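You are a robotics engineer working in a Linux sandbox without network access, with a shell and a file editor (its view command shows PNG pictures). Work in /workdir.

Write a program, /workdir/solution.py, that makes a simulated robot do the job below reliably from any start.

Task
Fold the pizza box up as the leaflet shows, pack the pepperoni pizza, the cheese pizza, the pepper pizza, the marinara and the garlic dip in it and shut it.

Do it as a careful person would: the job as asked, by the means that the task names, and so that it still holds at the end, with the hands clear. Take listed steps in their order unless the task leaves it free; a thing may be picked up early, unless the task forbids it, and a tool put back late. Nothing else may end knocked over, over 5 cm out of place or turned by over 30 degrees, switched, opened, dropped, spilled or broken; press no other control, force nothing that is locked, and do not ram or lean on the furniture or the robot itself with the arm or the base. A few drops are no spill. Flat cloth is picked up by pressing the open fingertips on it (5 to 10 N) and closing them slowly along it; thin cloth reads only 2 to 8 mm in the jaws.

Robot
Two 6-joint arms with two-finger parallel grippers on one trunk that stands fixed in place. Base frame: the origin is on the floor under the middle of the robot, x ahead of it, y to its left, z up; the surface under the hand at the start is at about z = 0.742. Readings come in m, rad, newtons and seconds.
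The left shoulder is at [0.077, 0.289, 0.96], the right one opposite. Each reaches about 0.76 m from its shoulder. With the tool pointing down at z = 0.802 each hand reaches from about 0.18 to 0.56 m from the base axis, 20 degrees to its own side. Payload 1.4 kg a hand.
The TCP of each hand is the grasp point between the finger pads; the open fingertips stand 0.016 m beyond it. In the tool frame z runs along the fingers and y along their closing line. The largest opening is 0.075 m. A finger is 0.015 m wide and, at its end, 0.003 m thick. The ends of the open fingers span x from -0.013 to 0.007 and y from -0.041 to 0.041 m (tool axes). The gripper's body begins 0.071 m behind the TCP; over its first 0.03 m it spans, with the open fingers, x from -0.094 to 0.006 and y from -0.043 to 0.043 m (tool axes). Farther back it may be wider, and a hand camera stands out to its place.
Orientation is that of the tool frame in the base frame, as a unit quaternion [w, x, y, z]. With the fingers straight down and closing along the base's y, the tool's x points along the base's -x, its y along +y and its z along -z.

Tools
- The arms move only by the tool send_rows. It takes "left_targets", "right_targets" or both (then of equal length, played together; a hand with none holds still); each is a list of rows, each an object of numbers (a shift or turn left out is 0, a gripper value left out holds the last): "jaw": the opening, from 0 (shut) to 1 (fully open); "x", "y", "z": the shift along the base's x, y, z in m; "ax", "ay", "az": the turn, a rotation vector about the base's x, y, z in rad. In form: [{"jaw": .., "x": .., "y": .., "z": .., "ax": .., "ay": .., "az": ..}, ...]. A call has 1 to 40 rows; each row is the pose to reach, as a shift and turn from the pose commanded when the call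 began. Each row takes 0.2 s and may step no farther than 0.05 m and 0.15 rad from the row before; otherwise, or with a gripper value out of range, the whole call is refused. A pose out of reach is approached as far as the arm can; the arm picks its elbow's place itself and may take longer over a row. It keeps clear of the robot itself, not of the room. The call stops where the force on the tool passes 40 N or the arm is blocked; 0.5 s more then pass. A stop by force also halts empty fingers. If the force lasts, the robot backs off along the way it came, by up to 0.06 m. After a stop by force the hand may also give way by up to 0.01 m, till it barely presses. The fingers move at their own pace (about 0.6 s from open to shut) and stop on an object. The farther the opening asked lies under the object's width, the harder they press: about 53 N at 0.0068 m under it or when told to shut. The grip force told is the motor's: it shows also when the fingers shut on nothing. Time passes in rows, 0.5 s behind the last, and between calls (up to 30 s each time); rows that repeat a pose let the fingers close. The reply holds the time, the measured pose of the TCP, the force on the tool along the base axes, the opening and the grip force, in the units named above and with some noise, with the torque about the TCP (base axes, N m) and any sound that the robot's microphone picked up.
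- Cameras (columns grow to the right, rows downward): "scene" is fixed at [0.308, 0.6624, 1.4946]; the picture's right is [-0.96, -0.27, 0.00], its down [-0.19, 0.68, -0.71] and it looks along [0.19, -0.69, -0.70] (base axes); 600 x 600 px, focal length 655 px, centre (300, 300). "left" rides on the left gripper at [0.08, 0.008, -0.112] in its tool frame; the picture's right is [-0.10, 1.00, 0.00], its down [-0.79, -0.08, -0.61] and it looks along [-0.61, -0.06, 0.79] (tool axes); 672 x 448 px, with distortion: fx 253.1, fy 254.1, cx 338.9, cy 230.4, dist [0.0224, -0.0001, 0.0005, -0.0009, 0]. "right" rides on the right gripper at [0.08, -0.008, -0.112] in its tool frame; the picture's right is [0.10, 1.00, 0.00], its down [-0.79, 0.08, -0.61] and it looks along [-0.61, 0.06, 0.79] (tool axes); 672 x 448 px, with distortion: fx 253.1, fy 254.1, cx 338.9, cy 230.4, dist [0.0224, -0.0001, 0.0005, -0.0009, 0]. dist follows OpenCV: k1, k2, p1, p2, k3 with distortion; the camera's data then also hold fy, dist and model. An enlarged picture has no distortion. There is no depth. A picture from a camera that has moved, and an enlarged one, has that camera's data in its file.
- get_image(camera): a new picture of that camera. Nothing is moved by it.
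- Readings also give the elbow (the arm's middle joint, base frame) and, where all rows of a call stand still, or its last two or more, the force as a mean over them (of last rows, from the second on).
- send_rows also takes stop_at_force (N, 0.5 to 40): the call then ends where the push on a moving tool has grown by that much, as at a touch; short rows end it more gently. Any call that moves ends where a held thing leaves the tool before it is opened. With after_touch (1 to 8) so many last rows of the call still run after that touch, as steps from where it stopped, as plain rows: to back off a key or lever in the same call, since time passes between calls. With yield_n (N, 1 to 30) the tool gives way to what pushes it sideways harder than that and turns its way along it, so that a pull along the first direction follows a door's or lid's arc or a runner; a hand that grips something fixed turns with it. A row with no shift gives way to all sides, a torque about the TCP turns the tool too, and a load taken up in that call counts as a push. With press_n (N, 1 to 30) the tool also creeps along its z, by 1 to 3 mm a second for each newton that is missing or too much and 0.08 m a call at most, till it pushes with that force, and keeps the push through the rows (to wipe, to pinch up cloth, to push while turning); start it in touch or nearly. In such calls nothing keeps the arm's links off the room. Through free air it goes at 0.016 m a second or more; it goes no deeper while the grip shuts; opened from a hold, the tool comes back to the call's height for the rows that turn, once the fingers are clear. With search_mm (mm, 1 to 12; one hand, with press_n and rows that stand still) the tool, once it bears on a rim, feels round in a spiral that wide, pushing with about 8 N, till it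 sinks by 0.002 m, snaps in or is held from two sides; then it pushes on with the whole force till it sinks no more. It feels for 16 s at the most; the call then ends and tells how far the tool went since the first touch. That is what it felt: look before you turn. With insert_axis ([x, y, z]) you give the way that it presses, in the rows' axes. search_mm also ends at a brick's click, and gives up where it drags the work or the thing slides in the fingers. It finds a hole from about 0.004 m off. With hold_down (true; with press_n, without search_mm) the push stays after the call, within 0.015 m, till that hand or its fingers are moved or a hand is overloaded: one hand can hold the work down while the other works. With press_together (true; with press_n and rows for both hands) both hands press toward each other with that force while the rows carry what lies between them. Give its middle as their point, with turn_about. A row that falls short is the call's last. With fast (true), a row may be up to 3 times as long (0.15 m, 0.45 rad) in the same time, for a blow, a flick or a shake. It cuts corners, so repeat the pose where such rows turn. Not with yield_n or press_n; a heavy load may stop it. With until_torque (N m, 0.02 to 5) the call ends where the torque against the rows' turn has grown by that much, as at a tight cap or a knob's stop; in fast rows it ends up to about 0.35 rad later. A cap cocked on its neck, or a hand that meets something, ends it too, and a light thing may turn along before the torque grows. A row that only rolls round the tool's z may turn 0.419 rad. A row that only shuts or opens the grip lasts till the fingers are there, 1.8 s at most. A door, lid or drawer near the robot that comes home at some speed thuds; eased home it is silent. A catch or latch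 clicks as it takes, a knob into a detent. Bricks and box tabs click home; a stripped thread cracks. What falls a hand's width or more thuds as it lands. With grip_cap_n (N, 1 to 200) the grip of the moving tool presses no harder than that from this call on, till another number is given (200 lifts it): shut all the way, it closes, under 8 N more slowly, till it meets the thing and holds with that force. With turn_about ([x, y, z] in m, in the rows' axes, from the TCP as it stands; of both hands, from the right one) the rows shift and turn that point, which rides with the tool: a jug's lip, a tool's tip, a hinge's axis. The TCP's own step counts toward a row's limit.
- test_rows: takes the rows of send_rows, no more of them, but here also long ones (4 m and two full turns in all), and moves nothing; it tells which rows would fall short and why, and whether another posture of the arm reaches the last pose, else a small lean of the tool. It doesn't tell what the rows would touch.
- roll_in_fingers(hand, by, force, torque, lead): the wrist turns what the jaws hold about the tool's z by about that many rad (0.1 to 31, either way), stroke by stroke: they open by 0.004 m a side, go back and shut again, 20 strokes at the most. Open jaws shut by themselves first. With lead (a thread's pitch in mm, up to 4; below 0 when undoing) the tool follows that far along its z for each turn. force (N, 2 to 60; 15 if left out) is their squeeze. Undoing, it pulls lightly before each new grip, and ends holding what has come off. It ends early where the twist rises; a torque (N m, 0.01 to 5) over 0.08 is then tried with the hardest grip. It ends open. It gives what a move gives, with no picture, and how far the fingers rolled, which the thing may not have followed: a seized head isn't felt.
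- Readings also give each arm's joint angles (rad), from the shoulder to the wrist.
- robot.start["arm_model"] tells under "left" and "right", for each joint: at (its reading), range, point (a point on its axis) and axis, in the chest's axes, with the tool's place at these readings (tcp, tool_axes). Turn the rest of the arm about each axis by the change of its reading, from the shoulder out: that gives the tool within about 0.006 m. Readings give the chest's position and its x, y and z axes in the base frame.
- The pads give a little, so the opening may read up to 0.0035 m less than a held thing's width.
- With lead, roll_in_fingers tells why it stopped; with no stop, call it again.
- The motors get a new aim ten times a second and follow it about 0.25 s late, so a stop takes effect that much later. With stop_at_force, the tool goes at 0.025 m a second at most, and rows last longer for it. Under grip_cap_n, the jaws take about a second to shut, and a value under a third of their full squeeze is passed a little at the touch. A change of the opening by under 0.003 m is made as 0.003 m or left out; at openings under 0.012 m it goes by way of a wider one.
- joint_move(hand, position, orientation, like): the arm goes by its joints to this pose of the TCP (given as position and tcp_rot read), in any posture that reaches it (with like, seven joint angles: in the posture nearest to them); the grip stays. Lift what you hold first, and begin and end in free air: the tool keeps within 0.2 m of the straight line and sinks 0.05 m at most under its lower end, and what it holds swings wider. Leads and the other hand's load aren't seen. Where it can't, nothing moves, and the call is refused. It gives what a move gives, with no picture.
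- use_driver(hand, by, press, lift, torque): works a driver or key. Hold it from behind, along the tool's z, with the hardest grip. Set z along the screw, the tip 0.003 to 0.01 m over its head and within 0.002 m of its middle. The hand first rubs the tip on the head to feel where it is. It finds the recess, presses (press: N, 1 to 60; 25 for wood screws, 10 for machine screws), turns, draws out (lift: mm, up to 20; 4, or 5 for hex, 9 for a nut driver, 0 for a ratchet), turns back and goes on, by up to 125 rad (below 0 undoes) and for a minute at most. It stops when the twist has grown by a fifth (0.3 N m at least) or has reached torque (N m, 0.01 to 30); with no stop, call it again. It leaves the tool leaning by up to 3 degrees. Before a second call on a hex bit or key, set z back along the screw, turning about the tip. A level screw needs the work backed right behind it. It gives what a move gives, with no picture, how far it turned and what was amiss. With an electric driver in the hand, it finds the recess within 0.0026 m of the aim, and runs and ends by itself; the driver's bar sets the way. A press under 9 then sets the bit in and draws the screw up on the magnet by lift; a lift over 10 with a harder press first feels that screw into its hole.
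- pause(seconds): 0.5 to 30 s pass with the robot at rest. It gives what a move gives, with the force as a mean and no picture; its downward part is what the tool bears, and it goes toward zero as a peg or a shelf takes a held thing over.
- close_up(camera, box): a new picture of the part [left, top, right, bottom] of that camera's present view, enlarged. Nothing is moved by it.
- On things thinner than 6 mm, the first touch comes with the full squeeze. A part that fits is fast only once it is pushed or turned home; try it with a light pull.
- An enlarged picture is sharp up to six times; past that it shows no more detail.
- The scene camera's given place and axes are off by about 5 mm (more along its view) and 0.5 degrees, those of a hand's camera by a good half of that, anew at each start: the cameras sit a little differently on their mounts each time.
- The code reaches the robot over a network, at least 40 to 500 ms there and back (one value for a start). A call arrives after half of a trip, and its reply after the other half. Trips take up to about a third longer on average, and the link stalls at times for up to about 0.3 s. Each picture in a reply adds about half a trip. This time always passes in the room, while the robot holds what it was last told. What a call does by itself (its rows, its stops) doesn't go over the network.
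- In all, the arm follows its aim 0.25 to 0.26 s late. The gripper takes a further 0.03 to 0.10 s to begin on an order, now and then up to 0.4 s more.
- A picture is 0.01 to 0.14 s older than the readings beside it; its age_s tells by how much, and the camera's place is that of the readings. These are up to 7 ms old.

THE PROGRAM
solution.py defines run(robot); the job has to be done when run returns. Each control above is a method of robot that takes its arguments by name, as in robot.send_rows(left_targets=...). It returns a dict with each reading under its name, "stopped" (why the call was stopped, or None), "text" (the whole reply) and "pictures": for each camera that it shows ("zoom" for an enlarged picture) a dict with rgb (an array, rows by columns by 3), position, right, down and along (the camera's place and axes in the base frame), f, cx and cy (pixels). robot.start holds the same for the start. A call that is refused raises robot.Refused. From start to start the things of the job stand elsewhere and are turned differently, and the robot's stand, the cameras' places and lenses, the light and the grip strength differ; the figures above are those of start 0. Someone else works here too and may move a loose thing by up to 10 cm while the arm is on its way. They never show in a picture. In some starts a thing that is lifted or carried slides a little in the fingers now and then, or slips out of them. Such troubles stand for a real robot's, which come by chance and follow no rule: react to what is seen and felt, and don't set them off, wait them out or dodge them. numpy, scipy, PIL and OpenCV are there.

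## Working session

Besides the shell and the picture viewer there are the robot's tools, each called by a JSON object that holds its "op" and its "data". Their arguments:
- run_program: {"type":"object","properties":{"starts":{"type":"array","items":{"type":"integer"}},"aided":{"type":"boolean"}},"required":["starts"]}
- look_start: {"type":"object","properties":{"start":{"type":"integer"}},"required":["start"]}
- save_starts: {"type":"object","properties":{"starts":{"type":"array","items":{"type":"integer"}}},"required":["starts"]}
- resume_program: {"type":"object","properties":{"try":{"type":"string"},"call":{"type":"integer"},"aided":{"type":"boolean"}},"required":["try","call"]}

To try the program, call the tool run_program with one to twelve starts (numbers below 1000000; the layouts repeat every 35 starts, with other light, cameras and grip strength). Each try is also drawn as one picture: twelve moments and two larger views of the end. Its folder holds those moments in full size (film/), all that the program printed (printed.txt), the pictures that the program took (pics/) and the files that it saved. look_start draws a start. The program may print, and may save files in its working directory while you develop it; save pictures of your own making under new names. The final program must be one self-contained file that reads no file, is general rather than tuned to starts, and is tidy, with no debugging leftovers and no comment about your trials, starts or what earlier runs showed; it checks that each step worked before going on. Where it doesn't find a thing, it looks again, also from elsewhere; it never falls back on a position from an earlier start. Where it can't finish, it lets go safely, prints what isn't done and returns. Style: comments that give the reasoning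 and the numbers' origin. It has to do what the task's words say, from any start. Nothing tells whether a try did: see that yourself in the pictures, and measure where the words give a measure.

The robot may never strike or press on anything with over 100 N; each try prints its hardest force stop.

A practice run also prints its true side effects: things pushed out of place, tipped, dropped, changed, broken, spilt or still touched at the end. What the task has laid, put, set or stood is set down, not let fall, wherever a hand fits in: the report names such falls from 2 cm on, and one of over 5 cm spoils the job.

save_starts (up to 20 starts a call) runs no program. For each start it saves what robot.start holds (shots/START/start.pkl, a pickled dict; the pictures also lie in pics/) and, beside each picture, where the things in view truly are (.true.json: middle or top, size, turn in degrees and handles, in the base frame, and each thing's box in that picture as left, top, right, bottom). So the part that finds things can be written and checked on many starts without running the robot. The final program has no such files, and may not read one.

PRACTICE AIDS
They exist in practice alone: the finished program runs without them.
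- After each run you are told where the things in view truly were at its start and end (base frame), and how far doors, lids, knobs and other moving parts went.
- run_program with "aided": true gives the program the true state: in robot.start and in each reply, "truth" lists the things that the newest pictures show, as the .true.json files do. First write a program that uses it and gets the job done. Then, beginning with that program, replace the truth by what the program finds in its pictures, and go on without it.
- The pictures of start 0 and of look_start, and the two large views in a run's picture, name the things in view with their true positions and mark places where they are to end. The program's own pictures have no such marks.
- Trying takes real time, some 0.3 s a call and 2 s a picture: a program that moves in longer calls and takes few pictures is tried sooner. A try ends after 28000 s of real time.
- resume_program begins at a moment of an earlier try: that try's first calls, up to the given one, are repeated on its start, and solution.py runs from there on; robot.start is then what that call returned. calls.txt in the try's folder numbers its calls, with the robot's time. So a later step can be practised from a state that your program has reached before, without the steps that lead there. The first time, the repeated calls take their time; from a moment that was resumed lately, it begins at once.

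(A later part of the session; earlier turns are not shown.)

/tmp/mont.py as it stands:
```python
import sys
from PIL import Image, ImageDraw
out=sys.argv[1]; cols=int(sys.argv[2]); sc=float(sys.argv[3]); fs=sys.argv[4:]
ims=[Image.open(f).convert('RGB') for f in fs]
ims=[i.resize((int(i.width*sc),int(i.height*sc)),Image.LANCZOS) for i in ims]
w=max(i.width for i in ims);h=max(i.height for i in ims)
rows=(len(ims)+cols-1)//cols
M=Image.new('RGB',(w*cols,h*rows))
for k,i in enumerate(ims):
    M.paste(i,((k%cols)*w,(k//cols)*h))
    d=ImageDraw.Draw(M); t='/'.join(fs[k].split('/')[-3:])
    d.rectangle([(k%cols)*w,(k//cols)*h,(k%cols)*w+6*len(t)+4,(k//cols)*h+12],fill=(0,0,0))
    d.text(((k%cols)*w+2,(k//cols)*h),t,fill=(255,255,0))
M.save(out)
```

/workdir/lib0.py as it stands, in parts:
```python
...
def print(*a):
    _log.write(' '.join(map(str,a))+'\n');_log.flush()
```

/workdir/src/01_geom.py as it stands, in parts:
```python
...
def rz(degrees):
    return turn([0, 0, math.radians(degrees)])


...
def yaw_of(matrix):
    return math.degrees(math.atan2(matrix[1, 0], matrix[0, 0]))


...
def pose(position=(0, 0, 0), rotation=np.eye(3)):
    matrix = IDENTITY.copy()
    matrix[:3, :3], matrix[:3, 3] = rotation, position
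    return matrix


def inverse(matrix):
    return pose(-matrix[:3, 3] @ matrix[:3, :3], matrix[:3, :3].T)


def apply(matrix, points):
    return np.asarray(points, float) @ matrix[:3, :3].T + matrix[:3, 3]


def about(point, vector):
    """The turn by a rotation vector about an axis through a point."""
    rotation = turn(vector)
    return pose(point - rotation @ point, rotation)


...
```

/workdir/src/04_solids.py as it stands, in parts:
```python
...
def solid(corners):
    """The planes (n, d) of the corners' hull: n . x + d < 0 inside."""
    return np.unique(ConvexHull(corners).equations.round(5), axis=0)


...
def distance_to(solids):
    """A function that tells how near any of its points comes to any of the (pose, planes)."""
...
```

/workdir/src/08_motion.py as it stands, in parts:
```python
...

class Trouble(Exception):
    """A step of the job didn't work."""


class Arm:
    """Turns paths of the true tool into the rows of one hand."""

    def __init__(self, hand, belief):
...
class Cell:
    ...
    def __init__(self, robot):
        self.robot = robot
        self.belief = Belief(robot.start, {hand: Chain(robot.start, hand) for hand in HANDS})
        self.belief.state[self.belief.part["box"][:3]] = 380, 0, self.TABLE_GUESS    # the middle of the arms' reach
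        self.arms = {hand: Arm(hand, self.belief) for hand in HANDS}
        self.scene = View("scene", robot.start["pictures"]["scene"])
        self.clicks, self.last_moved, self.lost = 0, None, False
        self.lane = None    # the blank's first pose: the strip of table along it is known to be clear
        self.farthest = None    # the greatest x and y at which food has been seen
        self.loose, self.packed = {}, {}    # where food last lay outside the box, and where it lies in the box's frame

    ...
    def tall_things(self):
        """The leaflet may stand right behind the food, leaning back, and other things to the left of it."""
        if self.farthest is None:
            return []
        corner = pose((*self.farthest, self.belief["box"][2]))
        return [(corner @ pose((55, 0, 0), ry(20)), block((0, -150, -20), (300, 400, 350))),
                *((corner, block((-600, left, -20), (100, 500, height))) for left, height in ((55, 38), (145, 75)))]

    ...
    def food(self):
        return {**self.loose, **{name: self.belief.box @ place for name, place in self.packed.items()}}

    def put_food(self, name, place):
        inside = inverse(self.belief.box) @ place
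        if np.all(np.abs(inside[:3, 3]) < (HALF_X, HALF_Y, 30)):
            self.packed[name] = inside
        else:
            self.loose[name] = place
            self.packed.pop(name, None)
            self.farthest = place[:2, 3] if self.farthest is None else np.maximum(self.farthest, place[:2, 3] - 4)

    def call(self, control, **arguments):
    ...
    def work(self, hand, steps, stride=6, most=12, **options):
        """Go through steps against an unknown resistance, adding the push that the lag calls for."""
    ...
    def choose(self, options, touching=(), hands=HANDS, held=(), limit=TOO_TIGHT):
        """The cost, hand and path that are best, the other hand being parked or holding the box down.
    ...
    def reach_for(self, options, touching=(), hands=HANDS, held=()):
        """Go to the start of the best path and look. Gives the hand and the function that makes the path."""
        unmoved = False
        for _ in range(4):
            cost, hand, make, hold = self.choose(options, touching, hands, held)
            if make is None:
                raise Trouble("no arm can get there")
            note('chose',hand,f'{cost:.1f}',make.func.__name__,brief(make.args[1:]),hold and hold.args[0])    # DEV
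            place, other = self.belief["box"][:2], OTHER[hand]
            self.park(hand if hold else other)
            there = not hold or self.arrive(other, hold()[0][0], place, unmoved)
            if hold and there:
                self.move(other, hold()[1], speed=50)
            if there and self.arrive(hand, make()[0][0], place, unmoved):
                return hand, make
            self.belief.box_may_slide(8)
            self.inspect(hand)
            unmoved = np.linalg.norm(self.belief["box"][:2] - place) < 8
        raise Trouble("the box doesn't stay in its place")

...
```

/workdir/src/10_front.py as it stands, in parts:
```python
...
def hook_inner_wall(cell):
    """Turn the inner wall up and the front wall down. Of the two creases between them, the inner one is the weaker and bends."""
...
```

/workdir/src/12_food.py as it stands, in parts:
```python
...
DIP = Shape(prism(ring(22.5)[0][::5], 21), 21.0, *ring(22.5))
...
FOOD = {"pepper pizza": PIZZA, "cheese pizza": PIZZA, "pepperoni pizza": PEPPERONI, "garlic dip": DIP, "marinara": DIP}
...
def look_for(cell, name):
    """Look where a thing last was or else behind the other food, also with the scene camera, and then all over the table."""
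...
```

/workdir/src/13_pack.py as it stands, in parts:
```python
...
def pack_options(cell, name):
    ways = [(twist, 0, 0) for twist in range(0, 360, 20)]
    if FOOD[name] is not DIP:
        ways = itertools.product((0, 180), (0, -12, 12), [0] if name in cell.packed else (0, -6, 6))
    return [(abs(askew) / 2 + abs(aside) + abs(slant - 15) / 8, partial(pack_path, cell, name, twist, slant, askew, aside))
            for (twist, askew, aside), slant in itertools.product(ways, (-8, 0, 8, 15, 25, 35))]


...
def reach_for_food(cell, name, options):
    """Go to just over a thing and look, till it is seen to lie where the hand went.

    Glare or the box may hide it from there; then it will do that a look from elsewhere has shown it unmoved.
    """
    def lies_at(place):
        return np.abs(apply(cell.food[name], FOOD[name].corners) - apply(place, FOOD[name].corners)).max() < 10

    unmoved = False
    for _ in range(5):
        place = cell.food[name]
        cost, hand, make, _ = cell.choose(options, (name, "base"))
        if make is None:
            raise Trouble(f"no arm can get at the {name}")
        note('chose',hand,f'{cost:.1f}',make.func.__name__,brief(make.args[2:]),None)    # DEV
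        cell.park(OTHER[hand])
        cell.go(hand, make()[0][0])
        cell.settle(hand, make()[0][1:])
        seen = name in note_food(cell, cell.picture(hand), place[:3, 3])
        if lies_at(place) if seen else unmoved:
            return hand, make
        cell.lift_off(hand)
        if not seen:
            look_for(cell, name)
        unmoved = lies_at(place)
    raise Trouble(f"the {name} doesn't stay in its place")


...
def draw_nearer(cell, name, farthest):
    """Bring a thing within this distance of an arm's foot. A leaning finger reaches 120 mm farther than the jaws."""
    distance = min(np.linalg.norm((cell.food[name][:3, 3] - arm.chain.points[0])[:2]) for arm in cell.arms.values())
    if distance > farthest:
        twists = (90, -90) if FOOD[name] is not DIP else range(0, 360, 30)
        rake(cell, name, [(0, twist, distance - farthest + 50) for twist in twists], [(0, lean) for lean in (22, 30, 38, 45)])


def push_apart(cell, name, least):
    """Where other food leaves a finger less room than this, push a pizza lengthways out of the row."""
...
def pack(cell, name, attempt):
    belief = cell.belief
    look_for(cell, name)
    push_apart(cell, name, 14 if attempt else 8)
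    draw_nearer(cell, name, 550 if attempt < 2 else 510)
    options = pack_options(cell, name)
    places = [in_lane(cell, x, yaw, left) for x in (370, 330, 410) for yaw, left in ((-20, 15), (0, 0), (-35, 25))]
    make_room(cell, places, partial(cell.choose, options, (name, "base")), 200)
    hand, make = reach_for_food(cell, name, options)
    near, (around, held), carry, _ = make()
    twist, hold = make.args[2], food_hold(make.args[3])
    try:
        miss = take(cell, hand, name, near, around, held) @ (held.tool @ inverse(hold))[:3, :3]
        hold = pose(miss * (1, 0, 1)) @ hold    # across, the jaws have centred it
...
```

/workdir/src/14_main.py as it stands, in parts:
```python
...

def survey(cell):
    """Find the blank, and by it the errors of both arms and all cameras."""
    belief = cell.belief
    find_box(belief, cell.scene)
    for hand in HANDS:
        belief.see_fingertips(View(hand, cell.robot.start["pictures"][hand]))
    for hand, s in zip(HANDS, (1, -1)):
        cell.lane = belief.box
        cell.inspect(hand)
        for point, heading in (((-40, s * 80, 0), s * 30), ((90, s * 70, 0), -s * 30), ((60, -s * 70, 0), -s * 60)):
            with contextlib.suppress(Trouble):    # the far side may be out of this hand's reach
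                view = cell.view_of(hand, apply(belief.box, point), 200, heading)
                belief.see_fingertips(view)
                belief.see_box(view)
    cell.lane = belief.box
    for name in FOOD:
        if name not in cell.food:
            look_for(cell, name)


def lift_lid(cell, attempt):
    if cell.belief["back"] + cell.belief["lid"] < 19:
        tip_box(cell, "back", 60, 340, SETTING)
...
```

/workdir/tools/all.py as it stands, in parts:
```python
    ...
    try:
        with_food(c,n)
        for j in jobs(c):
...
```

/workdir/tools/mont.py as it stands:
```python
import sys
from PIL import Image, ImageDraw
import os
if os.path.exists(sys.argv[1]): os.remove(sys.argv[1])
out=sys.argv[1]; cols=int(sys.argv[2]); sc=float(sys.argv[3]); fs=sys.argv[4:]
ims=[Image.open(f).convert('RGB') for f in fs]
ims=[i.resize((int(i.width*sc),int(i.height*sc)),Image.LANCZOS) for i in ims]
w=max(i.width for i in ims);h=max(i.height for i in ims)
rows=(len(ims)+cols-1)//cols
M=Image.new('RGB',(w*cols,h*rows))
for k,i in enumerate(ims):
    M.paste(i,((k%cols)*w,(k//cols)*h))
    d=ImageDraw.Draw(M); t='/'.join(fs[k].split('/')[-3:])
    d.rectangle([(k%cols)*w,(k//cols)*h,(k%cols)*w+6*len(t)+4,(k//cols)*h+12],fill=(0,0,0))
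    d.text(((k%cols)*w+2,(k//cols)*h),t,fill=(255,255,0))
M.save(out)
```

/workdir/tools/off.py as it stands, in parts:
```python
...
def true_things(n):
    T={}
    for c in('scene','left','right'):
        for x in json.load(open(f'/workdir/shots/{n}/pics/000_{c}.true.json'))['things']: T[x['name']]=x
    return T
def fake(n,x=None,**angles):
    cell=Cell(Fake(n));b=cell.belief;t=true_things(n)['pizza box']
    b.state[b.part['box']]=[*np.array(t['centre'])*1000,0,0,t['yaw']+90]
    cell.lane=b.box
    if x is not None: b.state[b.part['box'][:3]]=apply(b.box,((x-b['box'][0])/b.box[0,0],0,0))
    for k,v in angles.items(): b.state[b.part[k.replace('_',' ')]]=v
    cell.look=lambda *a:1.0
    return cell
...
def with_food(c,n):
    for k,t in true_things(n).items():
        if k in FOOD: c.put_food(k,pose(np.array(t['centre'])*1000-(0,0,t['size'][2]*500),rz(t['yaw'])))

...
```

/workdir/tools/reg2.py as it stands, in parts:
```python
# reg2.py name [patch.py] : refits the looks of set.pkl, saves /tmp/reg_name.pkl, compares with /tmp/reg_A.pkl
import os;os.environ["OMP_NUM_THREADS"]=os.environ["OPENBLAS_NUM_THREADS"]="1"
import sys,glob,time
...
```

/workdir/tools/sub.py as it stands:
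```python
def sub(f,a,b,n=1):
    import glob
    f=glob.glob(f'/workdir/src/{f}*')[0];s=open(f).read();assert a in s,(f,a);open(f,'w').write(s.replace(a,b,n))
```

```bash
cd /workdir && ls runs/100_start25/pics | tail -40 | grep png | tr '\n' ' '; python3 - <<'E'
exec(open('/workdir/tools/off.py').read())
for k,t in true_things(25).items(): print(k,{a:b for a,b in t.items() if a not in('name','box')})
E
python3 tools/mont.py v/a.png 2 1 runs/100_start25/pics/778_left.png runs/100_start25/pics/780_left.png
```

```text
696_left.png 699_right.png 702_left.png 739_left.png 741_left.png 745_right.png 748_right.png 750_right.png 753_left.png 755_left.png 758_right.png 761_left.png 763_left.png 767_right.png 770_left.png 772_left.png 775_right.png 778_left.png 780_left.png 783_right.png pizza box {'centre': [0.305, -0.141, 0.748], 'size': [0.183, 0.153, 0.003], 'yaw': -87.0, 'tilt': 0, 'foot_top_z': [0.746, 0.749]}
pepperoni pizza {'centre': [0.556, 0.114, 0.764], 'size': [0.086, 0.042, 0.019], 'yaw': -84.0, 'tilt': 0, 'foot_top_z': [0.754, 0.773]}
pizza box inside {'top': [0.307, -0.141, 0.749], 'size': [0.156, 0.116], 'yaw': -87.0}
cheese pizza {'centre': [0.482, 0.107, 0.764], 'size': [0.086, 0.042, 0.019], 'yaw': -82.0, 'tilt': 0, 'foot_top_z': [0.754, 0.773]}
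pepper pizza {'centre': [0.408, 0.1, 0.764], 'size': [0.086, 0.042, 0.019], 'yaw': -85.0, 'tilt': 0, 'foot_top_z': [0.754, 0.773]}
marinara {'centre': [0.333, 0.133, 0.765], 'size': [0.045, 0.045, 0.021], 'yaw': -84.0, 'tilt': 0, 'foot_top_z': [0.754, 0.775]}
garlic dip {'centre': [0.341, 0.053, 0.765], 'size': [0.045, 0.045, 0.021], 'yaw': -84.0, 'tilt': 0, 'foot_top_z': [0.754, 0.775]}
pizza box left side {'centre': [0.298, -0.025, 0.748], 'moves': 'turns', 'axis': [1.0, 0.06, 0.0], 'pivot': [0.3, -0.05, 0.748], 'now': 0.0, 'shut_open': [90.0, 0.0]}
pizza box front wall {'centre': [0.204, -0.147, 0.748], 'moves': 'turns', 'axis': [-0.06, 1.0, 0.0], 'pivot': [0.229, -0.146, 0.748], 'now': -0.0, 'shut_open': [90.0, 0.0]}
pizza box left front ear {'centre': [0.196, -0.032, 0.748], 'handles': [[0.174, -0.043, 0.748]], 'moves': 'turns', 'axis': [-0.06, 1.0, 0.0], 'pivot': [0.225, -0.029, 0.748], 'now': -0.0, 'shut_open': [90.0, 0.0]}
pizza box wall top {'centre': [0.176, -0.149, 0.748], 'moves': 'turns', 'axis': [-0.06, 1.0, 0.0], 'pivot': [0.18, -0.149, 0.748], 'now': -0.0, 'shut_open': [90.0, 0.0]}
pizza box inner wall {'centre': [0.149, -0.151, 0.748], 'handles': [[0.133, -0.152, 0.748]], 'moves': 'turns', 'axis': [-0.06, 1.0, 0.0], 'pivot': [0.173, -0.149, 0.748], 'now': -0.0, 'shut_open': [90.0, 0.0]}
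wooden serving board {'centre': [0.441, 0.103, 0.75], 'size': [0.17, 0.3, 0.008], 'yaw': -84.0, 'tilt': 0, 'foot_top_z': [0.746, 0.754]}
pizza box left back ear {'centre': [0.399, -0.02, 0.748], 'handles': [[0.42, -0.028, 0.748]], 'moves': 'turns', 'axis': [0.06, -1.0, 0.0], 'pivot': [0.371, -0.02, 0.748], 'now': 0.0, 'shut_open': [90.0, 0.0]}
pizza box back wall {'centre': [0.406, -0.135, 0.748], 'moves': 'turns', 'axis': [0.06, -1.0, 0.0], 'pivot': [0.382, -0.137, 0.748], 'now': -0.0, 'shut_open': [90.0, 0.0]}
orange t-shirt {'centre': [0.321, 0.337, 0.773], 'corners': [[0.453, 0.357, 0.776], [0.275, 0.448, 0.749], [0.174, 0.31, 0.754], [0.367, 0.217, 0.752]], 'top_z': 0.827, 'own_corners': [[0.349, 0.284, 0.752], [0.3, 0.306, 0.748], [0.353, 0.35, 0.747], [0.176, 0.322, 0.754]], 'lies_open': 0.2, 'neck': [0.279, 0.373, 0.748]}
```

View /workdir/v/a.png

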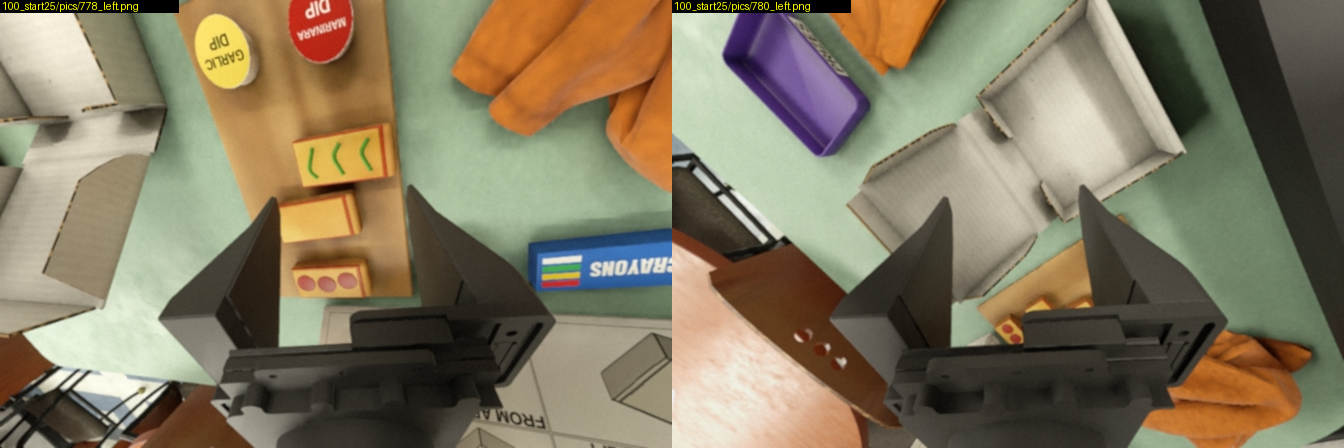

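```bash
cd /workdir && cat > /tmp/t25.py <<'E'
import os;os.environ['OPENBLAS_NUM_THREADS']='1'
exec(open('/workdir/tools/off.py').read())
A=dict(left=88,right=88,left_front_ear=88,right_front_ear=88,left_back_ear=90,right_back_ear=90,front=88,top=90,inner=90,back=42,lid=2,left_flap=90,right_flap=90,lip=65)
c=fake(25,**A);with_food(c,25)
c.put_food('pepper pizza',pose((423,135,754),rz(-83)))
c.put_food('cheese pizza',pose((481,103,754),rz(-80)))
print(c.farthest)
name='pepper pizza'
others = [(place, solid(FOOD[other].corners)) for other, place in c.food.items() if other != name]
def room(shift):
    return distance_to(others)(apply(c.food[name], [(shift + x, y, 10) for x in (-10, 0, 10) for y in (-21, 21)]))
print('room',room(0))
print(c.choose(pack_options(c,name),(name,'base'))[:2])
try: push_apart(c,name,14)
except Trouble as e: print(e)
E
python3 /tmp/t25.py; grep -n "" runs/100_start25/calls.txt | sed -n '640,690p' | awk '{print $1,$2,$4}' | tr '\n' ';'
```

```text
[556. 131.]
room 9.067535400390625
  no: left (pepper pizza 0 35 0 0) room -1(J3@28) trunk -15@24 other 2@28 card -10@2 clutter 14@2 /29
  no: left (pepper pizza 0 35 0 -6) room -1(J3@28) trunk -15@24 other 2@28 card -10@3 clutter 14@2 /29
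  no: left (pepper pizza 0 35 0 6) room -1(J3@28) trunk -15@24 other 2@28 card -11@2 clutter 14@2 /29
  no: right (pepper pizza 180 35 -12 0) room 16(J3@4) trunk -15@24 other 133@4 card -5@2 clutter 14@2 /29
  no: right (pepper pizza 180 35 -12 -6) room 16(J3@0) trunk -15@24 other 133@4 card -8@2 clutter 14@2 /29
  no: right (pepper pizza 180 35 -12 6) room 16(J3@4) trunk -15@24 other 133@4 card 1@2 clutter 14@2 /29
(inf, None)
  no: left (pepper pizza 180 45 (-0 34 94)) room 32(J3@5) trunk 71@1 other 344@5 card -12@2 clutter 14@2 /6
  no: left (pepper pizza 180 60 (-0 34 94)) room 31(J3@5) trunk 71@1 other 331@5 card -12@2 clutter 14@2 /6
  no: left (pepper pizza 180 75 (-0 34 94)) room 30(J3@5) trunk 71@1 other 317@5 card -12@2 clutter 14@2 /6
  no: right (pepper pizza 0 45 (-0 -71 71)) room 22(J3@5) trunk 64@4 other 101@5 card 22@3 clutter 11@2 /6
  no: right (pepper pizza 0 60 (-0 -71 71)) room 20(J3@5) trunk 61@4 other 87@5 card 22@3 clutter 11@2 /6
  no: right (pepper pizza 0 75 (-0 -71 71)) room 18(J3@5) trunk 68@1 other 72@5 card 18@3 clutter 11@2 /6
no arm can get at the pepper pizza
640:640 2342.6 send_rows;641:641 2346.7 send_rows;642:642 2346.8 get_image;643:643 2349.9 send_rows;644:644 2356.2 send_rows;645:645 2356.3 get_image;646:646 2358.8 send_rows;647:647 2359.6 send_rows;648:648 2360.4 send_rows;649:649 2361.4 send_rows;650:650 2362.3 send_rows;651:651 2363.1 send_rows;652:652 2364.1 send_rows;653:653 2365.2 send_rows;654:654 2366.2 send_rows;655:655 2367.2 send_rows;656:656 2368.2 send_rows;657:657 2369.4 send_rows;658:658 2370.3 send_rows;659:659 2371.1 send_rows;660:660 2371.9 send_rows;661:661 2372.7 send_rows;662:662 2373.8 send_rows;663:663 2374.8 send_rows;664:664 2375.8 send_rows;665:665 2376.8 send_rows;666:666 2377.7 send_rows;667:667 2378.5 send_rows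;668:668 2379.3 send_rows;669:669 2380.2 send_rows;670:670 2381.0 send_rows;671:671 2381.8 send_rows;672:672 2382.6 send_rows;673:673 2383.5 send_rows;674:674 2384.3 send_rows;675:675 2415.0 pause;676:676 2417.6 send_rows;677:677 2423.5 send_rows;678:678 2425.7 send_rows;679:679 2429.8 send_rows;680:680 2436.2 send_rows;681:681 2436.3 get_image;682:682 2440.2 send_rows;683:683 2440.4 get_image;684:684 2446.4 send_rows;685:685 2454.9 send_rows;686:686 2456.5 send_rows;687:687 2456.6 get_image;688:688 2459.3 send_rows;689:689 2464.3 send_rows;690:690 2464.5 get_image;
```

```bash
cd /workdir && cat > /tmp/lane.py <<'E'
exec(open('/workdir/tools/off.py').read())
for n in range(32):
    T=true_things(n)
    try:
        b,w=T['pizza box'],T['wooden serving board']
    except KeyError: print(n,'?');continue
    B=pose(np.array(b['centre'])*1000,rz(b['yaw']+90));W=pose(np.array(w['centre'])*1000,rz(w['yaw']+90))
    r=inverse(W)@B
    ys=[T[k]['yaw']-w['yaw'] for k in FOOD if 'pizza' in k and k in T]
    print(n,'base',B[:2,3].round(),round(yaw_of(B)),'rel',r[:2,3].round(),round(yaw_of(r)),'mid',apply(r,(72,0,0))[:2].round(),'pizza yaws',ys,'board',round(yaw_of(W)))
E
python3 /tmp/lane.py; sed -n 1,94p src/01_geom.py | grep -n "def \|^[A-Z]"
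```

```text
0 ?
1 ?
2 base [ 453. -175.] 3 rel [ -27. -253.] -2 mid [  45. -255.] pizza yaws [-1.0, 2.0, 1.0] board 5
3 ?
4 base [ 402. -183.] 3 rel [ -71. -267.] -1 mid [   1. -268.] pizza yaws [0.0, 3.0, 1.0] board 4
5 ?
6 ?
7 ?
8 ?
9 base [425. -95.] -7 rel [-108. -244.] -13 mid [ -38. -260.] pizza yaws [-1.0, 2.0, 0.0] board 6
10 base [ 381. -158.] -4 rel [ -60. -259.] 2 mid [  12. -256.] pizza yaws [-1.0, 2.0, 0.0] board -6
11 base [408. -94.] -6 rel [ -38. -258.] -4 mid [  34. -264.] pizza yaws [0.0, 3.0, 1.0] board -2
12 base [350. -38.] -7 rel [-141. -234.] -12 mid [ -70. -249.] pizza yaws [0.0, 3.0, 1.0] board 5
13 ?
14 base [ 374. -145.] 14 rel [ -96. -269.] 11 mid [ -26. -256.] pizza yaws [-1.0, 2.0, 1.0] board 3
15 base [ 465. -183.] 3 rel [ -60. -275.] -3 mid [  12. -279.] pizza yaws [0.0, 3.0, 1.0] board 6
16 ?
17 ?
18 ?
19 base [456. -32.] 6 rel [   3. -260.] 5 mid [  75. -254.] pizza yaws [0.0, 3.0, 1.0] board 1
20 base [ 262. -199.] -21 rel [-165. -229.] -16 mid [ -95. -249.] pizza yaws [0.0, 3.0, 1.0] board -5
21 base [ 304. -117.] -2 rel [-136. -240.] -5 mid [ -64. -246.] pizza yaws [0.0, 3.0, 1.0] board 3
22 ?
23 base [ 378. -231.] 6 rel [ -80. -260.] 8 mid [  -9. -250.] pizza yaws [0.0, 3.0, 1.0] board -2
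24 ?
25 base [ 305. -141.] 3 rel [-161. -228.] -3 mid [ -89. -232.] pizza yaws [-1.0, 2.0, 0.0] board 6
26 ?
27 base [ 331. -167.] -1 rel [-118. -244.] 1 mid [ -46. -243.] pizza yaws [0.0, 3.0, 1.0] board -2
28 ?
29 base [ 323. -166.] 1 rel [-104. -277.] 1 mid [ -32. -276.] pizza yaws [0.0, 3.0, 1.0] board 0
30 ?
31 base [431. -96.] 1 rel [-110. -269.] -4 mid [ -38. -274.] pizza yaws [0.0, 3.0, 1.0] board 5
19:HANDS = ("left", "right")
20:IDENTITY = np.eye(4)
23:def turn(vector):
33:def rotvec(matrix):
37:def rx(degrees):
41:def ry(degrees):
45:def rz(degrees):
49:def sin(degrees):
53:def cos(degrees):
57:def yaw_of(matrix):
61:def unit(vector):
66:def pose(position=(0, 0, 0), rotation=np.eye(3)):
72:def inverse(matrix):
76:def apply(matrix, points):
80:def about(point, vector):
86:def between(first, last, share):
91:def read_pose(reading, hand):
```

```bash
cd /workdir && cat src/10_front.py; grep -n "lane" src/*.py | grep -v "^src/0[89]"
```

```text
# ---------------------------------------------------------------------------------------------
# The front wall, which rolls over the front ears and locks into the base.
# ---------------------------------------------------------------------------------------------

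def hook_inner_wall(cell):
    """Turn the inner wall up and the front wall down. Of the two creases between them, the inner one is the weaker and bends."""
    belief = cell.belief
    skew = max(0, 90 - belief["front"] - belief["top"] - belief["inner"])
    options = [(abs(along) / 15 + abs(slant) / 10 + less / 4,
                partial(fold_path, belief, "inner", Grip(along, width_of("inner"), slant, flip, 17 / cos(slant), skew),
                        120 - less, {"front": 4, "top": 10}, (-130, 0, 0)))
               for along, slant, flip, less in itertools.product((0, -15, 15), (0, -15, 15, -28, 28), (0, 180), (0, 10, 20, 30))]
    fold(cell, "inner", *approach(cell, 420, 20, options, ["inner"], held=ANYWHERE), 25)


Poise = namedtuple("Poise", "along lean slant flip")


def push_step(belief, name, poise, folds, width, overlap, gap, force):
    """The outer finger, or both when shut, behind a panel and reaching so far in from its edge."""
    panel = belief.panel(name, folds) @ crease_frame(name, poise.along)
    rotation = (belief.box @ crease_frame(name))[:3, :3] @ rx(poise.lean)
    _, radial, inward = panel[:3, :3].T
    _, outward, up = rotation.T
    # A panel that overhangs the fingertip bears on the finger with its edge.
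    point = apply(panel, (0, width, -CARD / 2)) - overlap * (up if up @ inward > 0 else radial)
    frame = pose(point + outward * (-gap / 2 if gap else 3), rotation)
    step = fingers_at(frame, (0, 0, 0), ry(poise.slant) @ rz(poise.flip), gap, folds=folds)
    sunk = belief["box"][2] - CARD / 2 - apply(step.tool, hand_points(gap))[:, 2].min()
    # Part of the push goes toward the crease, so that a slip takes the finger away from the edge.
    return raised(step, max(sunk, 0))._replace(push=np.r_[force * (inward - 0.5 * radial), 0, 0, 0])


def drawn_out(belief, name, step, distance):
    """The step moved level, away from a crease of the flat blank."""
    return step._replace(tool=pose(distance * (belief.box @ crease_frame(name))[:3, 1]) @ step.tool, push=NO_PUSH)


def double_path(belief, poise):
    """At first the push also raises the front wall. The finger rises with it, or it would lose its lever."""
    stages = [{}] + [{"front": front, "top": 6, "inner": inner}
                     for front, inner in ((15, max(belief["inner"], 70)), (17, 88), (15, 107), (12, 126), (7, 144), (3, 162))]
    over = [push_step(belief, "inner", poise, folds, width_of("inner"), 16, 0, 3) for folds in stages]
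    behind = drawn_out(belief, "inner", over[0], 12)
    press = bearing_on(over[-1], apply(over[-1].tool, TIP), (0, 0, -6))
    return [raised(behind, 35), behind], over, [press], [raised(step, 6) for step in over[:2:-1]] + [raised(over[3], 45)]


def double_inner_wall(cell):
    """Push the standing inner wall right over onto the front wall, so that it rests beyond the square."""
    belief = cell.belief
    options = [(abs(along) / 15 + abs(slant) / 10 + abs(lean + 10) / 10, partial(double_path, belief, Poise(along, lean, slant, flip)))
               for along, lean, slant, flip in itertools.product((0, -15, 15), (0, -10, -20), (0, -15, 15, -30, 30), (0, 180))]
    hand, make = approach(cell, 420, 30, options, ("inner", "top", "front"), held=ANYWHERE)
    near, over, press, leave = make()
    cell.move(hand, near, speed=60)
    cell.work(hand, over, stride=9)
    cell.move(hand, press, rest=2)
    cell.wait(SETTING)
    show(cell,hand,'doubled')    # DEV
    cell.move(hand, leave, speed=80)
    belief.box_may_slide(4)
    belief.assume("inner", 95, 10)
    for crease in ("front", "top"):
        belief.assume(crease, 4, 4)
    cell.inspect(hand)


def roll_path(belief, poise):
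    ridge = width_of("front") + width_of("top")

    def lifting(angle, lean, gap=OPEN - 1):
        return push_step(belief, "front", poise._replace(lean=lean), {"front": angle}, ridge, 14, gap, 4)

    def pressing(angles, lean, force, **more):
        """The finger on the lid's side presses the inner wall down; the other one backs the front wall."""
        folds = dict(zip(("front", "top", "inner"), angles))
        panels = panel_poses({**belief.angles, **folds})
        point = apply(panels["inner"], (-132.5 - 35, poise.along, -CARD / 2))
        corners = apply(panels["top"], [(-125.8, poise.along, -CARD / 2), (-132.5, poise.along, -CARD / 2)])
        across = ry(lean)[:, 0]
        gap = ((point - corners) @ across).max()
        return fingers_at(belief.box, point - across * gap / 2, ry(lean) @ rx(-poise.slant) @ rz(90 + poise.flip), gap,
                          (0, 0, -force), folds=folds, **more)

    rise = [lifting(angle, poise.lean) for angle in spaced(belief["front"], 86)]
    behind = drawn_out(belief, "front", rise[0], 10)
    over = [lifting(87, -26), lifting(87, -26, 42)]
    down = [pressing((85, 10, 106), -8, 4), pressing((87, 10, 120), 0, 4), pressing((89, 20, 126), 0, 4)]
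    shut = pressing((90, 57, 123), 0, 0, squeeze=True)
    return ([drawn_back(behind, 65), behind], rise + over + down,
            [bearing_on(raised(shut, 6), apply(shut.tool, TIP), (0, 0, -12))])


def ridge_path(belief, y, slant, lean):
    step = fingers_at(belief.box, (-70.5, y, WALL + 4), rx(slant) @ ry(lean))
    return ([raised(step, 25), raised(step, 4)],
            [bearing_on(step, apply(step.tool, TIP), belief.box[:3, :3] @ (0.15, 0, -1) * force) for force in (8, 24, 33)])


def lock_front(cell, holder, shut):
    """Press the rolled wall down with the other hand till its tabs click, and tell whether they did."""
    belief, hand, s = cell.belief, OTHER[holder], 1 if holder == "right" else -1
    paths = [(abs(y - 55) / 15 + slant / 10 + lean / 5, partial(ridge_path, belief, s * y, -s * slant, -lean))
             for y, slant, lean in itertools.product((55, 70), (0, 10, 20, 30, 40), (0, 8))]
    cost, make = Planner(cell, hand, ("top", "inner", "front")).best(paths, limit=cell.TOO_TIGHT)
    if make is None:
        raise Trouble("no arm can press the front wall down")
    note('ridge',cost,make.args[1:])    # DEV
    cell.lift_off(hand)
    cell.arrive(hand, make()[0][0], belief["box"][:2], True)
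    near, (touch, firm, hard) = make()
    cell.move(hand, near + [touch], speed=40, rest=2)
    clicks, loose = cell.clicks, raised(shut, 0)._replace(squeeze=False)
    # Squeezing brings the tabs over their slots but also jams them, so the jaws are set to just
    # over three cards' thickness. Should the tabs miss, the jaws work them to and fro.
    for gap, press in ((9.5, firm), (9.5, hard), (4, hard), (10, hard), (4, hard), (16, hard)):
        if cell.clicks < clicks + 2:
            cell.move(holder, [loose._replace(gap=gap)], rest=3)
            cell.move(hand, [press], speed=40, rest=12)
            show(cell,hand,f'press {gap}')    # DEV
    # The tabs hold by friction alone and click before they are quite home.
    cell.move(holder, [loose._replace(gap=12)], rest=3)
    cell.move(hand, [hard], speed=40)
    cell.wait(SETTING)
    show(cell,hand,'home')    # DEV
    cell.move(hand, near[::-1], speed=60)
    return cell.clicks > clicks


def roll_front(cell):
    belief = cell.belief
    options = [(abs(y) / 15 + abs(slant - 38) / 4 + (lean + 24) / 4, partial(roll_path, belief, Poise(y, lean, slant, flip)))
               for y, lean, slant, flip in itertools.product((0, -8, 8), (-24, -16, -8), (30, 38, 45), (0, 180))]
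    hand, make = approach(cell, 420, 30, options, ("inner", "top", "front"), ["left"], held=ON_BASE)
    near, roll, [shut] = make()
    cell.move(hand, near, speed=60)
    cell.work(hand, roll, stride=10, most=18, grip_cap_n=45)
    cell.move(hand, [shut], speed=40, rest=10)
    show(cell,hand,'shut')    # DEV
    if not 5 < belief.gap(hand) < 16:
        raise Trouble("the front wall hasn't rolled over")
    for name, angle in {**shut.folds, "left front ear": 90, "right front ear": 90, "left": 89, "right": 89}.items():
        belief.assume(name, angle, 1)
    locked = lock_front(cell, hand, shut)
    free = raised(shut, 0)._replace(gap=25 if locked else OPEN - 1, squeeze=False)
    cell.move(hand, [free, drawn_back(free, 65)], speed=60)
    for name, angle in zip(("front", "top", "inner"), (89.5, 82, 97) if locked else (52, 31, 89)):
        belief.assume(name, angle, 0.5 if locked else 5)
    if locked:
        belief.locked = {"front", "top", "inner", "left", "right", "left front ear", "right front ear"}
    cell.inspect(hand)


def fold_front(cell, attempt):
    """Take the front wall on from whatever state it is in."""
    belief = cell.belief

    def bend():
        return belief["top"] + belief["inner"]

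    if belief["front"] + bend() < ENOUGH_TO_PINCH:
        tip_box(cell, "front", 70, 400, 0)
    if bend() < 45 or bend() < 82 and belief["front"] > 22:
        hook_inner_wall(cell)
    if 45 <= bend() < 82:
        double_inner_wall(cell)
    if bend() >= 82:
        roll_front(cell)
src/02_box.py:71:    """How far points of the blank's plane lie outside a panel (below 0 inside it)."""
src/03_arm.py:23:        # The links in the arm's plane, as complex numbers: the real part is up, the imaginary part outward.
src/04_solids.py:7:    """The planes (n, d) of the corners' hull: n . x + d < 0 inside."""
src/04_solids.py:51:    """(pose, planes) of a gripper's parts."""
src/04_solids.py:52:    parts = [(tool @ pose((0, s * gap / 2, 0)), planes) for s in (1, -1) for planes in FINGER_SOLIDS[s]]
src/04_solids.py:53:    return parts + [(tool, planes) for planes in HAND_SOLIDS[:4 if with_camera else 2]]
src/04_solids.py:57:    """(pose, planes) of square beams round an arm's links and its wrist motor."""
src/04_solids.py:68:def hides(frame, planes, eye, points, margin):
src/04_solids.py:70:    normals = planes[:, :3] @ frame[:3, :3].T
src/04_solids.py:71:    gap = (eye - frame[:3, 3]) @ normals.T + planes[:, 3] - margin
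src/04_solids.py:80:    """A function that tells how near any of its points comes to any of the (pose, planes)."""
src/04_solids.py:81:    most = max(len(planes) for _, planes in solids)
src/04_solids.py:83:    for number, (frame, planes) in enumerate(solids):
src/04_solids.py:84:        table[:len(planes), number] = planes @ inverse(frame)
src/04_solids.py:85:        table[len(planes):, number] = table[0, number]
src/06_belief.py:200:            for blocker, planes in solids:
src/06_belief.py:201:                keep[keep] = ~hides(blocker, planes, eye, ends[keep], 3)
src/06_belief.py:204:            for blocker, planes in zip(frames, PANEL_SOLIDS):
src/06_belief.py:205:                keep[keep] = ~hides(blocker, planes, eye, ends[keep], 0)
src/07_find.py:14:    for frame, planes in belief.robot_solids(view.camera):
src/07_find.py:15:        hidden |= hides(frame, planes, camera[:3, 3], coarse.reshape(-1, 3), 3).reshape(hidden.shape)
src/11_lid.py:248:    places = [in_lane(cell, x, yaw) for x in (350, 325, 375) for yaw in (20, 10, 0, 30, -20)]
src/12_food.py:158:    spots += [apply(cell.lane, (x, y, 0)) for y in (250, 120, 380, 0) for x in (-20, 120, 260)]
src/13_pack.py:199:    places = [in_lane(cell, x, yaw, left) for x in (370, 330, 410) for yaw, left in ((-20, 15), (0, 0), (-35, 25))]
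src/14_main.py:12:        cell.lane = belief.box
src/14_main.py:19:    cell.lane = belief.box
```

```bash
cd /workdir && sed -n 76,90p src/01_geom.py && cat > /tmp/e1.py <<'E'
exec(open('/workdir/tools/sub.py').read())
sub('14','''    for name in FOOD:
        if name not in cell.food:
            look_for(cell, name)
''','''    for name in FOOD:
        if name not in cell.food:
            look_for(cell, name)
    # The clear strip runs beside the food's row. A blank that lies askew in it is turned about its middle as it slides.
    askew = belief["box"][5] - np.median([yaw_of(place) + 90 for name, place in cell.food.items() if FOOD[name] is not DIP])
    cell.lane = belief.box @ about((72, 0, 0), np.radians([0, 0, np.clip(np.clip(askew, -5, 5) - askew, -15, 15)]))
''')
sub('08','''        self.lane = None    # the blank's first pose: the strip of table along it is known to be clear
        self.farthest = None    # the greatest x and y at which food has been seen
''','''        self.lane = None    # a pose of the blank, along which a strip of table is clear
        self.farthest = None    # the greatest x of a middle and the greatest y of an edge at which food has been seen
''')
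sub('08','''for left, height in ((55, 38), (145, 75)))]''','''for left, height in ((33, 38), (123, 75)))]''')
sub('08','''            self.farthest = place[:2, 3] if self.farthest is None else np.maximum(self.farthest, place[:2, 3] - 4)
''','''            far = np.array([place[0, 3], apply(place, FOOD[name].corners)[:, 1].max()])
            self.farthest = far if self.farthest is None else np.maximum(self.farthest, far - 4)
''')
sub('08','''class Trouble(Exception):
    """A step of the job didn't work."""
''','''class Trouble(Exception):
    """A step of the job didn't work."""


class NoWay(Trouble):
    """No path has been found, so nothing has been touched."""
''')
sub('13','''            raise Trouble(f"no arm can get at the {name}")''','''            raise NoWay(f"no arm can get at the {name}")''')
sub('08','''                raise Trouble("no arm can get there")''','''                raise NoWay("no arm can get there")''')
sub('13','''    push_apart(cell, name, 14 if attempt else 8)
    draw_nearer(cell, name, 550 if attempt < 2 else 510)
''','''    with contextlib.suppress(NoWay):    # the jaws may manage without
        push_apart(cell, name, 14 if attempt else 8)
    with contextlib.suppress(NoWay):
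        draw_nearer(cell, name, 550 if attempt < 2 else 510)
''')
E
python3 /tmp/e1.py && python3 /tmp/t25.py
```

```text
def apply(matrix, points):
    return np.asarray(points, float) @ matrix[:3, :3].T + matrix[:3, 3]


def about(point, vector):
    """The turn by a rotation vector about an axis through a point."""
    rotation = turn(vector)
    return pose(point - rotation @ point, rotation)


def between(first, last, share):
    swing = rotvec(last[:3, :3] @ first[:3, :3].T)
    return pose(first[:3, 3] + share * (last[:3, 3] - first[:3, 3]), turn(share * swing) @ first[:3, :3])


[556.  176.2]
room 9.067535400390625
  no: left (pepper pizza 0 35 0 0) room -1(J3@28) trunk -15@24 other 2@28 card -2@2 clutter 14@2 /29
  no: left (pepper pizza 0 35 0 -6) room -1(J3@28) trunk -15@24 other 2@28 card 3@2 clutter 14@2 /29
  no: left (pepper pizza 0 35 0 6) room -1(J3@28) trunk -15@24 other 2@28 card -8@2 clutter 14@2 /29
  no: right (pepper pizza 180 35 -12 0) room 16(J3@4) trunk -15@24 other 133@4 card -5@2 clutter 14@2 /29
  no: right (pepper pizza 180 35 -12 -6) room 16(J3@0) trunk -15@24 other 133@4 card -8@2 clutter 14@2 /29
  no: right (pepper pizza 180 35 -12 6) room 16(J3@4) trunk -15@24 other 133@4 card 1@2 clutter 14@2 /29
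(inf, None)
  > room 20(J3@0) trunk 68@1 other 301@0 card 10@3 clutter 17@2 /6 cost 20
chose left 20.2 rake_path (0 45 (-9 0 100)) None
```

```bash
cd /workdir && (python3 tools/all.py 20 9 14 > /tmp/a1.txt 2>&1 & python3 tools/all.py 6 12 23 > /tmp/a2.txt 2>&1; wait); cat /tmp/a1.txt /tmp/a2.txt
```

```text
Trouble when trying to roll the front wall over and lock it: no arm can get there
Trouble when trying to roll the front wall over and lock it: no arm can get there
Trouble when trying to roll the front wall over and lock it: no arm can get there
Trouble when trying to roll the front wall over and lock it: no arm can get there
Trouble when trying to roll the front wall over and lock it: no arm can get there
20 [ 262. -199.  -21.] prise:r2 prise:r13 fold:r8 =93 | slide:r0(400) prise:r12 prise:r10 fold:r12 =93 | fold:l40 =30 | slide:r0(340) fold:l3 =85 | slide:r0(400) fold:r20 =56 | fold:r4 =85 | fold:r9 =76 | fold:r12 =93 | fold:r28 =46 | fold:r8 =88 | tip:r0 TROUBLE roll the front wall over and l no arm can get there =0 | TROUBLE roll the front wall over and l no arm can get there =0 | TROUBLE roll the front wall over and l no arm can get there =0 | TROUBLE roll the front wall over and l no arm can get there =0 | TROUBLE roll the front wall over and l no arm can get there =0 | FAIL five attempts have failed 55s
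9 [425. -95.  -7.] prise:r1 prise:r1 fold:r1 =93 | prise:r12 prise:r10 fold:l18 =91 | fold:l26 =47 | fold:l2 =85 | fold:r26 =47 | slide:r0(400) fold:r2 =85 | fold:r4 =86 | slide:r0(370) fold:l6 =86 | slide:r0(400) tip:r2 fold:l8 double:r2 roll:l4 ridge 4 (-70 20 0) =1 | slide:r0(232) prise:r2 prise:r1 fold:r16>155 =93 | prise:r2 prise:r1 fold:r19>155 =93 | prise:r1 prise:r1 slide:l0(252) fold:r3 =67 | slide:l0(370) tip:r4 slide:l0(320) raise:l3 =48 | pack:l1 =4 | pack:l0 =4 | rake:l3 pack:l0 =4 | pack:l5 =6 | pack:l3 =6 | shut 13 left ((1 49 48 0 67) (-1 0 33) (1 12 15 33)) =179 | 72s
14 [ 374. -145.   14.] prise:r0 prise:r0 fold:r0 =93 | prise:r12 prise:r10 fold:r10 =91 | fold:r3 =83 | fold:r11 =68 | fold:r1 =85 | fold:r16 =64 | fold:r10 =88 | fold:l3 =91 | slide:r0(430) tip:l5 fold:r4 double:r1 roll:l6 ridge 4 (-70 20 0) =1 | slide:r0(252) prise:r0 prise:r0 fold:r14>155 =93 | prise:r2 prise:r1 fold:r14>155 =93 | prise:r0 prise:r0 fold:r3 =67 | slide:l0(340) tip:r7 raise:l2 =48 | pack:r5 =4 | slide:l1(366) pack:l1 =4 | pack:l2 =4 | pack:l7 =6 | pack:l1 =6 | slide:l1(350) shut 11 left ((1 49 48 0 67) (-1 0 33) (1 12 15 22)) =179 | 46s
6 [ 375. -102.   -7.] prise:r0 prise:r0 fold:r0 =93 | prise:r12 prise:r10 fold:l17 =93 | fold:l27 =38 | fold:l3 =85 | fold:r24 =47 | fold:r3 =85 | fold:r4 =86 | slide:r0(340) fold:l5 =86 | slide:r0(400) tip:l2 slide:r0(420) fold:l8 double:r2 roll:l5 ridge 4 (-70 20 0) =1 | slide:r0(242) prise:r2 prise:r1 fold:r16>155 =93 | prise:r2 prise:r1 fold:r19>155 =93 | prise:r1 prise:r1 fold:r3 =67 | slide:r0(370) tip:r4 slide:r0(295) raise:l3 =48 | slide:l1(372) pack:l1 =4 | pack:l0 =4 | pack:l0 =4 | pack:l1 =6 | pack:l1 =6 | slide:l1(350) shut 8 left ((1 49 48 0 67) (-1 0 33) (1 12 15 22)) =179 | 64s
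12 [350. -38.  -7.] prise:l0 prise:l0 fold:r0 =93 | prise:r12 prise:r10 fold:l5 =93 | slide:r0(400) fold:l23 =47 | fold:l1 =85 | fold:r27 =38 | fold:r2 =85 | fold:r3 =86 | fold:l11 =76 | fold:r14 =93 | tip:r2 fold:l6 double:r1 roll:l3 ridge 3 (-55 20 0) =1 | slide:l0(252) prise:l14 prise:l14 fold:r19>155 =93 | prise:r2 prise:r1 fold:r20>155 =93 | prise:r14 prise:r14 fold:r6 =67 | slide:l0(370) tip:r4 slide:l0(320) raise:l3 =48 | pack:l0 =4 | pack:l0 =4 | pack:l7 =4 | pack:l6 =6 | pack:l5 =6 | slide:l1(350) shut 12 left ((1 49 48 0 67) (-1 0 33) (1 12 15 33)) =179 | 60s
23 [ 378. -231.    6.] prise:r0 prise:r0 fold:r0 =93 | prise:r12 prise:r10 fold:r10 =91 | fold:r9 =83 | fold:r13 =68 | fold:r2 =85 | fold:r16 =64 | fold:r8 =88 | slide:r0(400) fold:r52 =55 | slide:r0(460) fold:r13 =88 | tip:r11 slide:r0(420) fold:r9 roll:l6 ridge 4 (-70 20 0) =1 | slide:r0(252) prise:r0 prise:r0 fold:r14>155 =93 | prise:r2 prise:r1 fold:r14>155 =93 | prise:r0 prise:r0 fold:r3 =67 | slide:r0(370) tip:r4 slide:r0(320) raise:l6 =48 | pack:r0 =4 | slide:r1(368) pack:r2 =4 | rake:l5 pack:r1 =4 | pack:r1 =7 | pack:r1 =7 | slide:r1(350) shut 12 left ((1 49 48 0 67) (-1 0 33) (1 5 -75 22)) =179 | 65s
```

```bash
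cd /workdir && cat > /tmp/e2.py <<'E'
exec(open('/workdir/tools/sub.py').read())
sub('14','''    # The clear strip runs beside the food's row. A blank that lies askew in it is turned about its middle as it slides.
    askew = belief["box"][5] - np.median([yaw_of(place) + 90 for name, place in cell.food.items() if FOOD[name] is not DIP])
    cell.lane = belief.box @ about((72, 0, 0), np.radians([0, 0, np.clip(np.clip(askew, -5, 5) - askew, -15, 15)]))
''','''    cell.lane = clear_lane(cell)
''')
sub('14','''def survey(cell):''','''def clear_lane(cell):
    """The clear strip runs beside the row of pizzas. A blank that lies askew in it is turned about its middle."""
    row = np.median([yaw_of(place) + 90 for name, place in cell.food.items() if FOOD[name] is not DIP])
    askew = np.clip(cell.belief["box"][5] - row, -20, 20)
    return cell.belief.box @ about((72, 0, 0), np.radians([0, 0, np.clip(askew, -4, 4) - askew]))


def survey(cell):''')
E
python3 /tmp/e2.py; sed -i 's/^        with_food(c,n)$/        with_food(c,n);c.lane=clear_lane(c)/' tools/all.py; (python3 tools/all.py 20 > /tmp/a1.txt 2>&1 & C=25 python3 tools/all.py 20 > /tmp/a2.txt 2>&1; wait); cat /tmp/a1.txt; cut -c1-220 /tmp/a2.txt | head -40
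```

```text
20 [ 262. -199.  -21.] prise:r2 prise:r13 fold:r8 =93 | slide:r0(400) prise:r12 prise:r10 fold:r12 =93 | fold:l35 =30 | slide:r0(370) fold:l3 =85 | slide:r0(430) fold:r20 =56 | fold:r7 =85 | fold:r15 =76 | fold:r11 =93 | fold:r34 =55 | fold:r12 =88 | tip:r5 slide:r0(400) fold:l20 double:l5 roll:l7 ridge 4 (-70 20 0) =1 | slide:r0(252) prise:r0 prise:r0 fold:r14>155 =93 | prise:r2 prise:r1 fold:r14>155 =93 | prise:r0 prise:r0 fold:r1 =67 | slide:r0(340) tip:r4 slide:r0(320) raise:l12 =48 | pack:r0 =4 | pack:r2 =4 | rake:l5 pack:r1 =4 | pack:r6 =7 | pack:r3 =7 | slide:r1(350) shut 11 left ((1 49 48 0 67) (-1 0 33) (1 5 -75 22)) =179 | 73s
   left (left front ear (22 40 75 0 23 0) 50) [ 400. -235.   -8.]  > room 8(J3@8) trunk 10@5 other 47@9 card 10@8 clutter 34@1 /14 cost 35
  hold ((170 -105 0) 30 15 -45) room 15(J3@0) trunk 100@0 other 22@0 card 24@1 clutter 12@1 /9
   right (left back ear (-22 40 -105 0 23 0) 92) [ 430. -239.   -8.]  > room 4(J6@11) trunk 95@11 other 369@0 card 19@8 clutter 29@1 /18 cost 34
  hold ((-150 70 0) -90 45 45) room 27(J3@0) trunk 57@0 other 9@1 card 17@1 clutter 3@1 /9
```

```bash
cd /workdir && cat > /tmp/h.py <<'E'
import os;os.environ['OPENBLAS_NUM_THREADS']='1'
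exec(open('/workdir/tools/off.py').read());VERB=False
class Done(Exception): pass
def approach(cell,d,l,*task,**more):
    r=cell.choose(*task,**more);raise Done(f'{(r[1] or "-")[0]}{r[0]:3.0f}')
fr=float(sys.argv[1])
for yaw in (-16,-8,0):
  for y in (-245,-220):
    o=[]
    for x in (380,400,420,445):
        c=fake(20,left=88,right=88,left_front_ear=85,right_front_ear=85,left_back_ear=90,right_back_ear=90,front=fr,top=0.5,inner=0.5)
        c.belief.state[c.belief.part['box']]=[x,y,748,0,0,yaw];c.lane=c.belief.box
        try: hook_inner_wall(c)
        except Done as e: o.append(str(e))
    print(fr,yaw,y,o,flush=True)
E
(timeout 200 python3 /tmp/h.py 30 > /tmp/a1.txt & timeout 200 python3 /tmp/h.py 35 > /tmp/a2.txt; wait); cat /tmp/a1.txt /tmp/a2.txt; grep -h "tipped" -A3 runs/097_start14[0-5]/printed.txt | head -0
```

```text
30.0 -16 -245 ['l 98', '-inf', '-inf', '-inf']
30.0 -16 -220 ['l 95', 'l 16', 'l 22', '-inf']
30.0 -8 -245 ['r 66', '-inf', 'r 84', '-inf']
30.0 -8 -220 ['l 37', 'l 16', 'l 19', '-inf']
30.0 0 -245 ['r  9', 'r 17', 'r 15', '-inf']
30.0 0 -220 ['r  7', 'r 11', 'r  8', 'r 74']
35.0 -16 -245 ['-inf', '-inf', '-inf', '-inf']
35.0 -16 -220 ['-inf', 'l 16', 'l 19', '-inf']
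35.0 -8 -245 ['r 66', '-inf', 'r 84', '-inf']
35.0 -8 -220 ['l 37', 'l 17', 'l 15', '-inf']
35.0 0 -245 ['r  9', 'r 17', 'r 15', '-inf']
35.0 0 -220 ['r  7', 'r 11', 'l 16', 'r 74']
```

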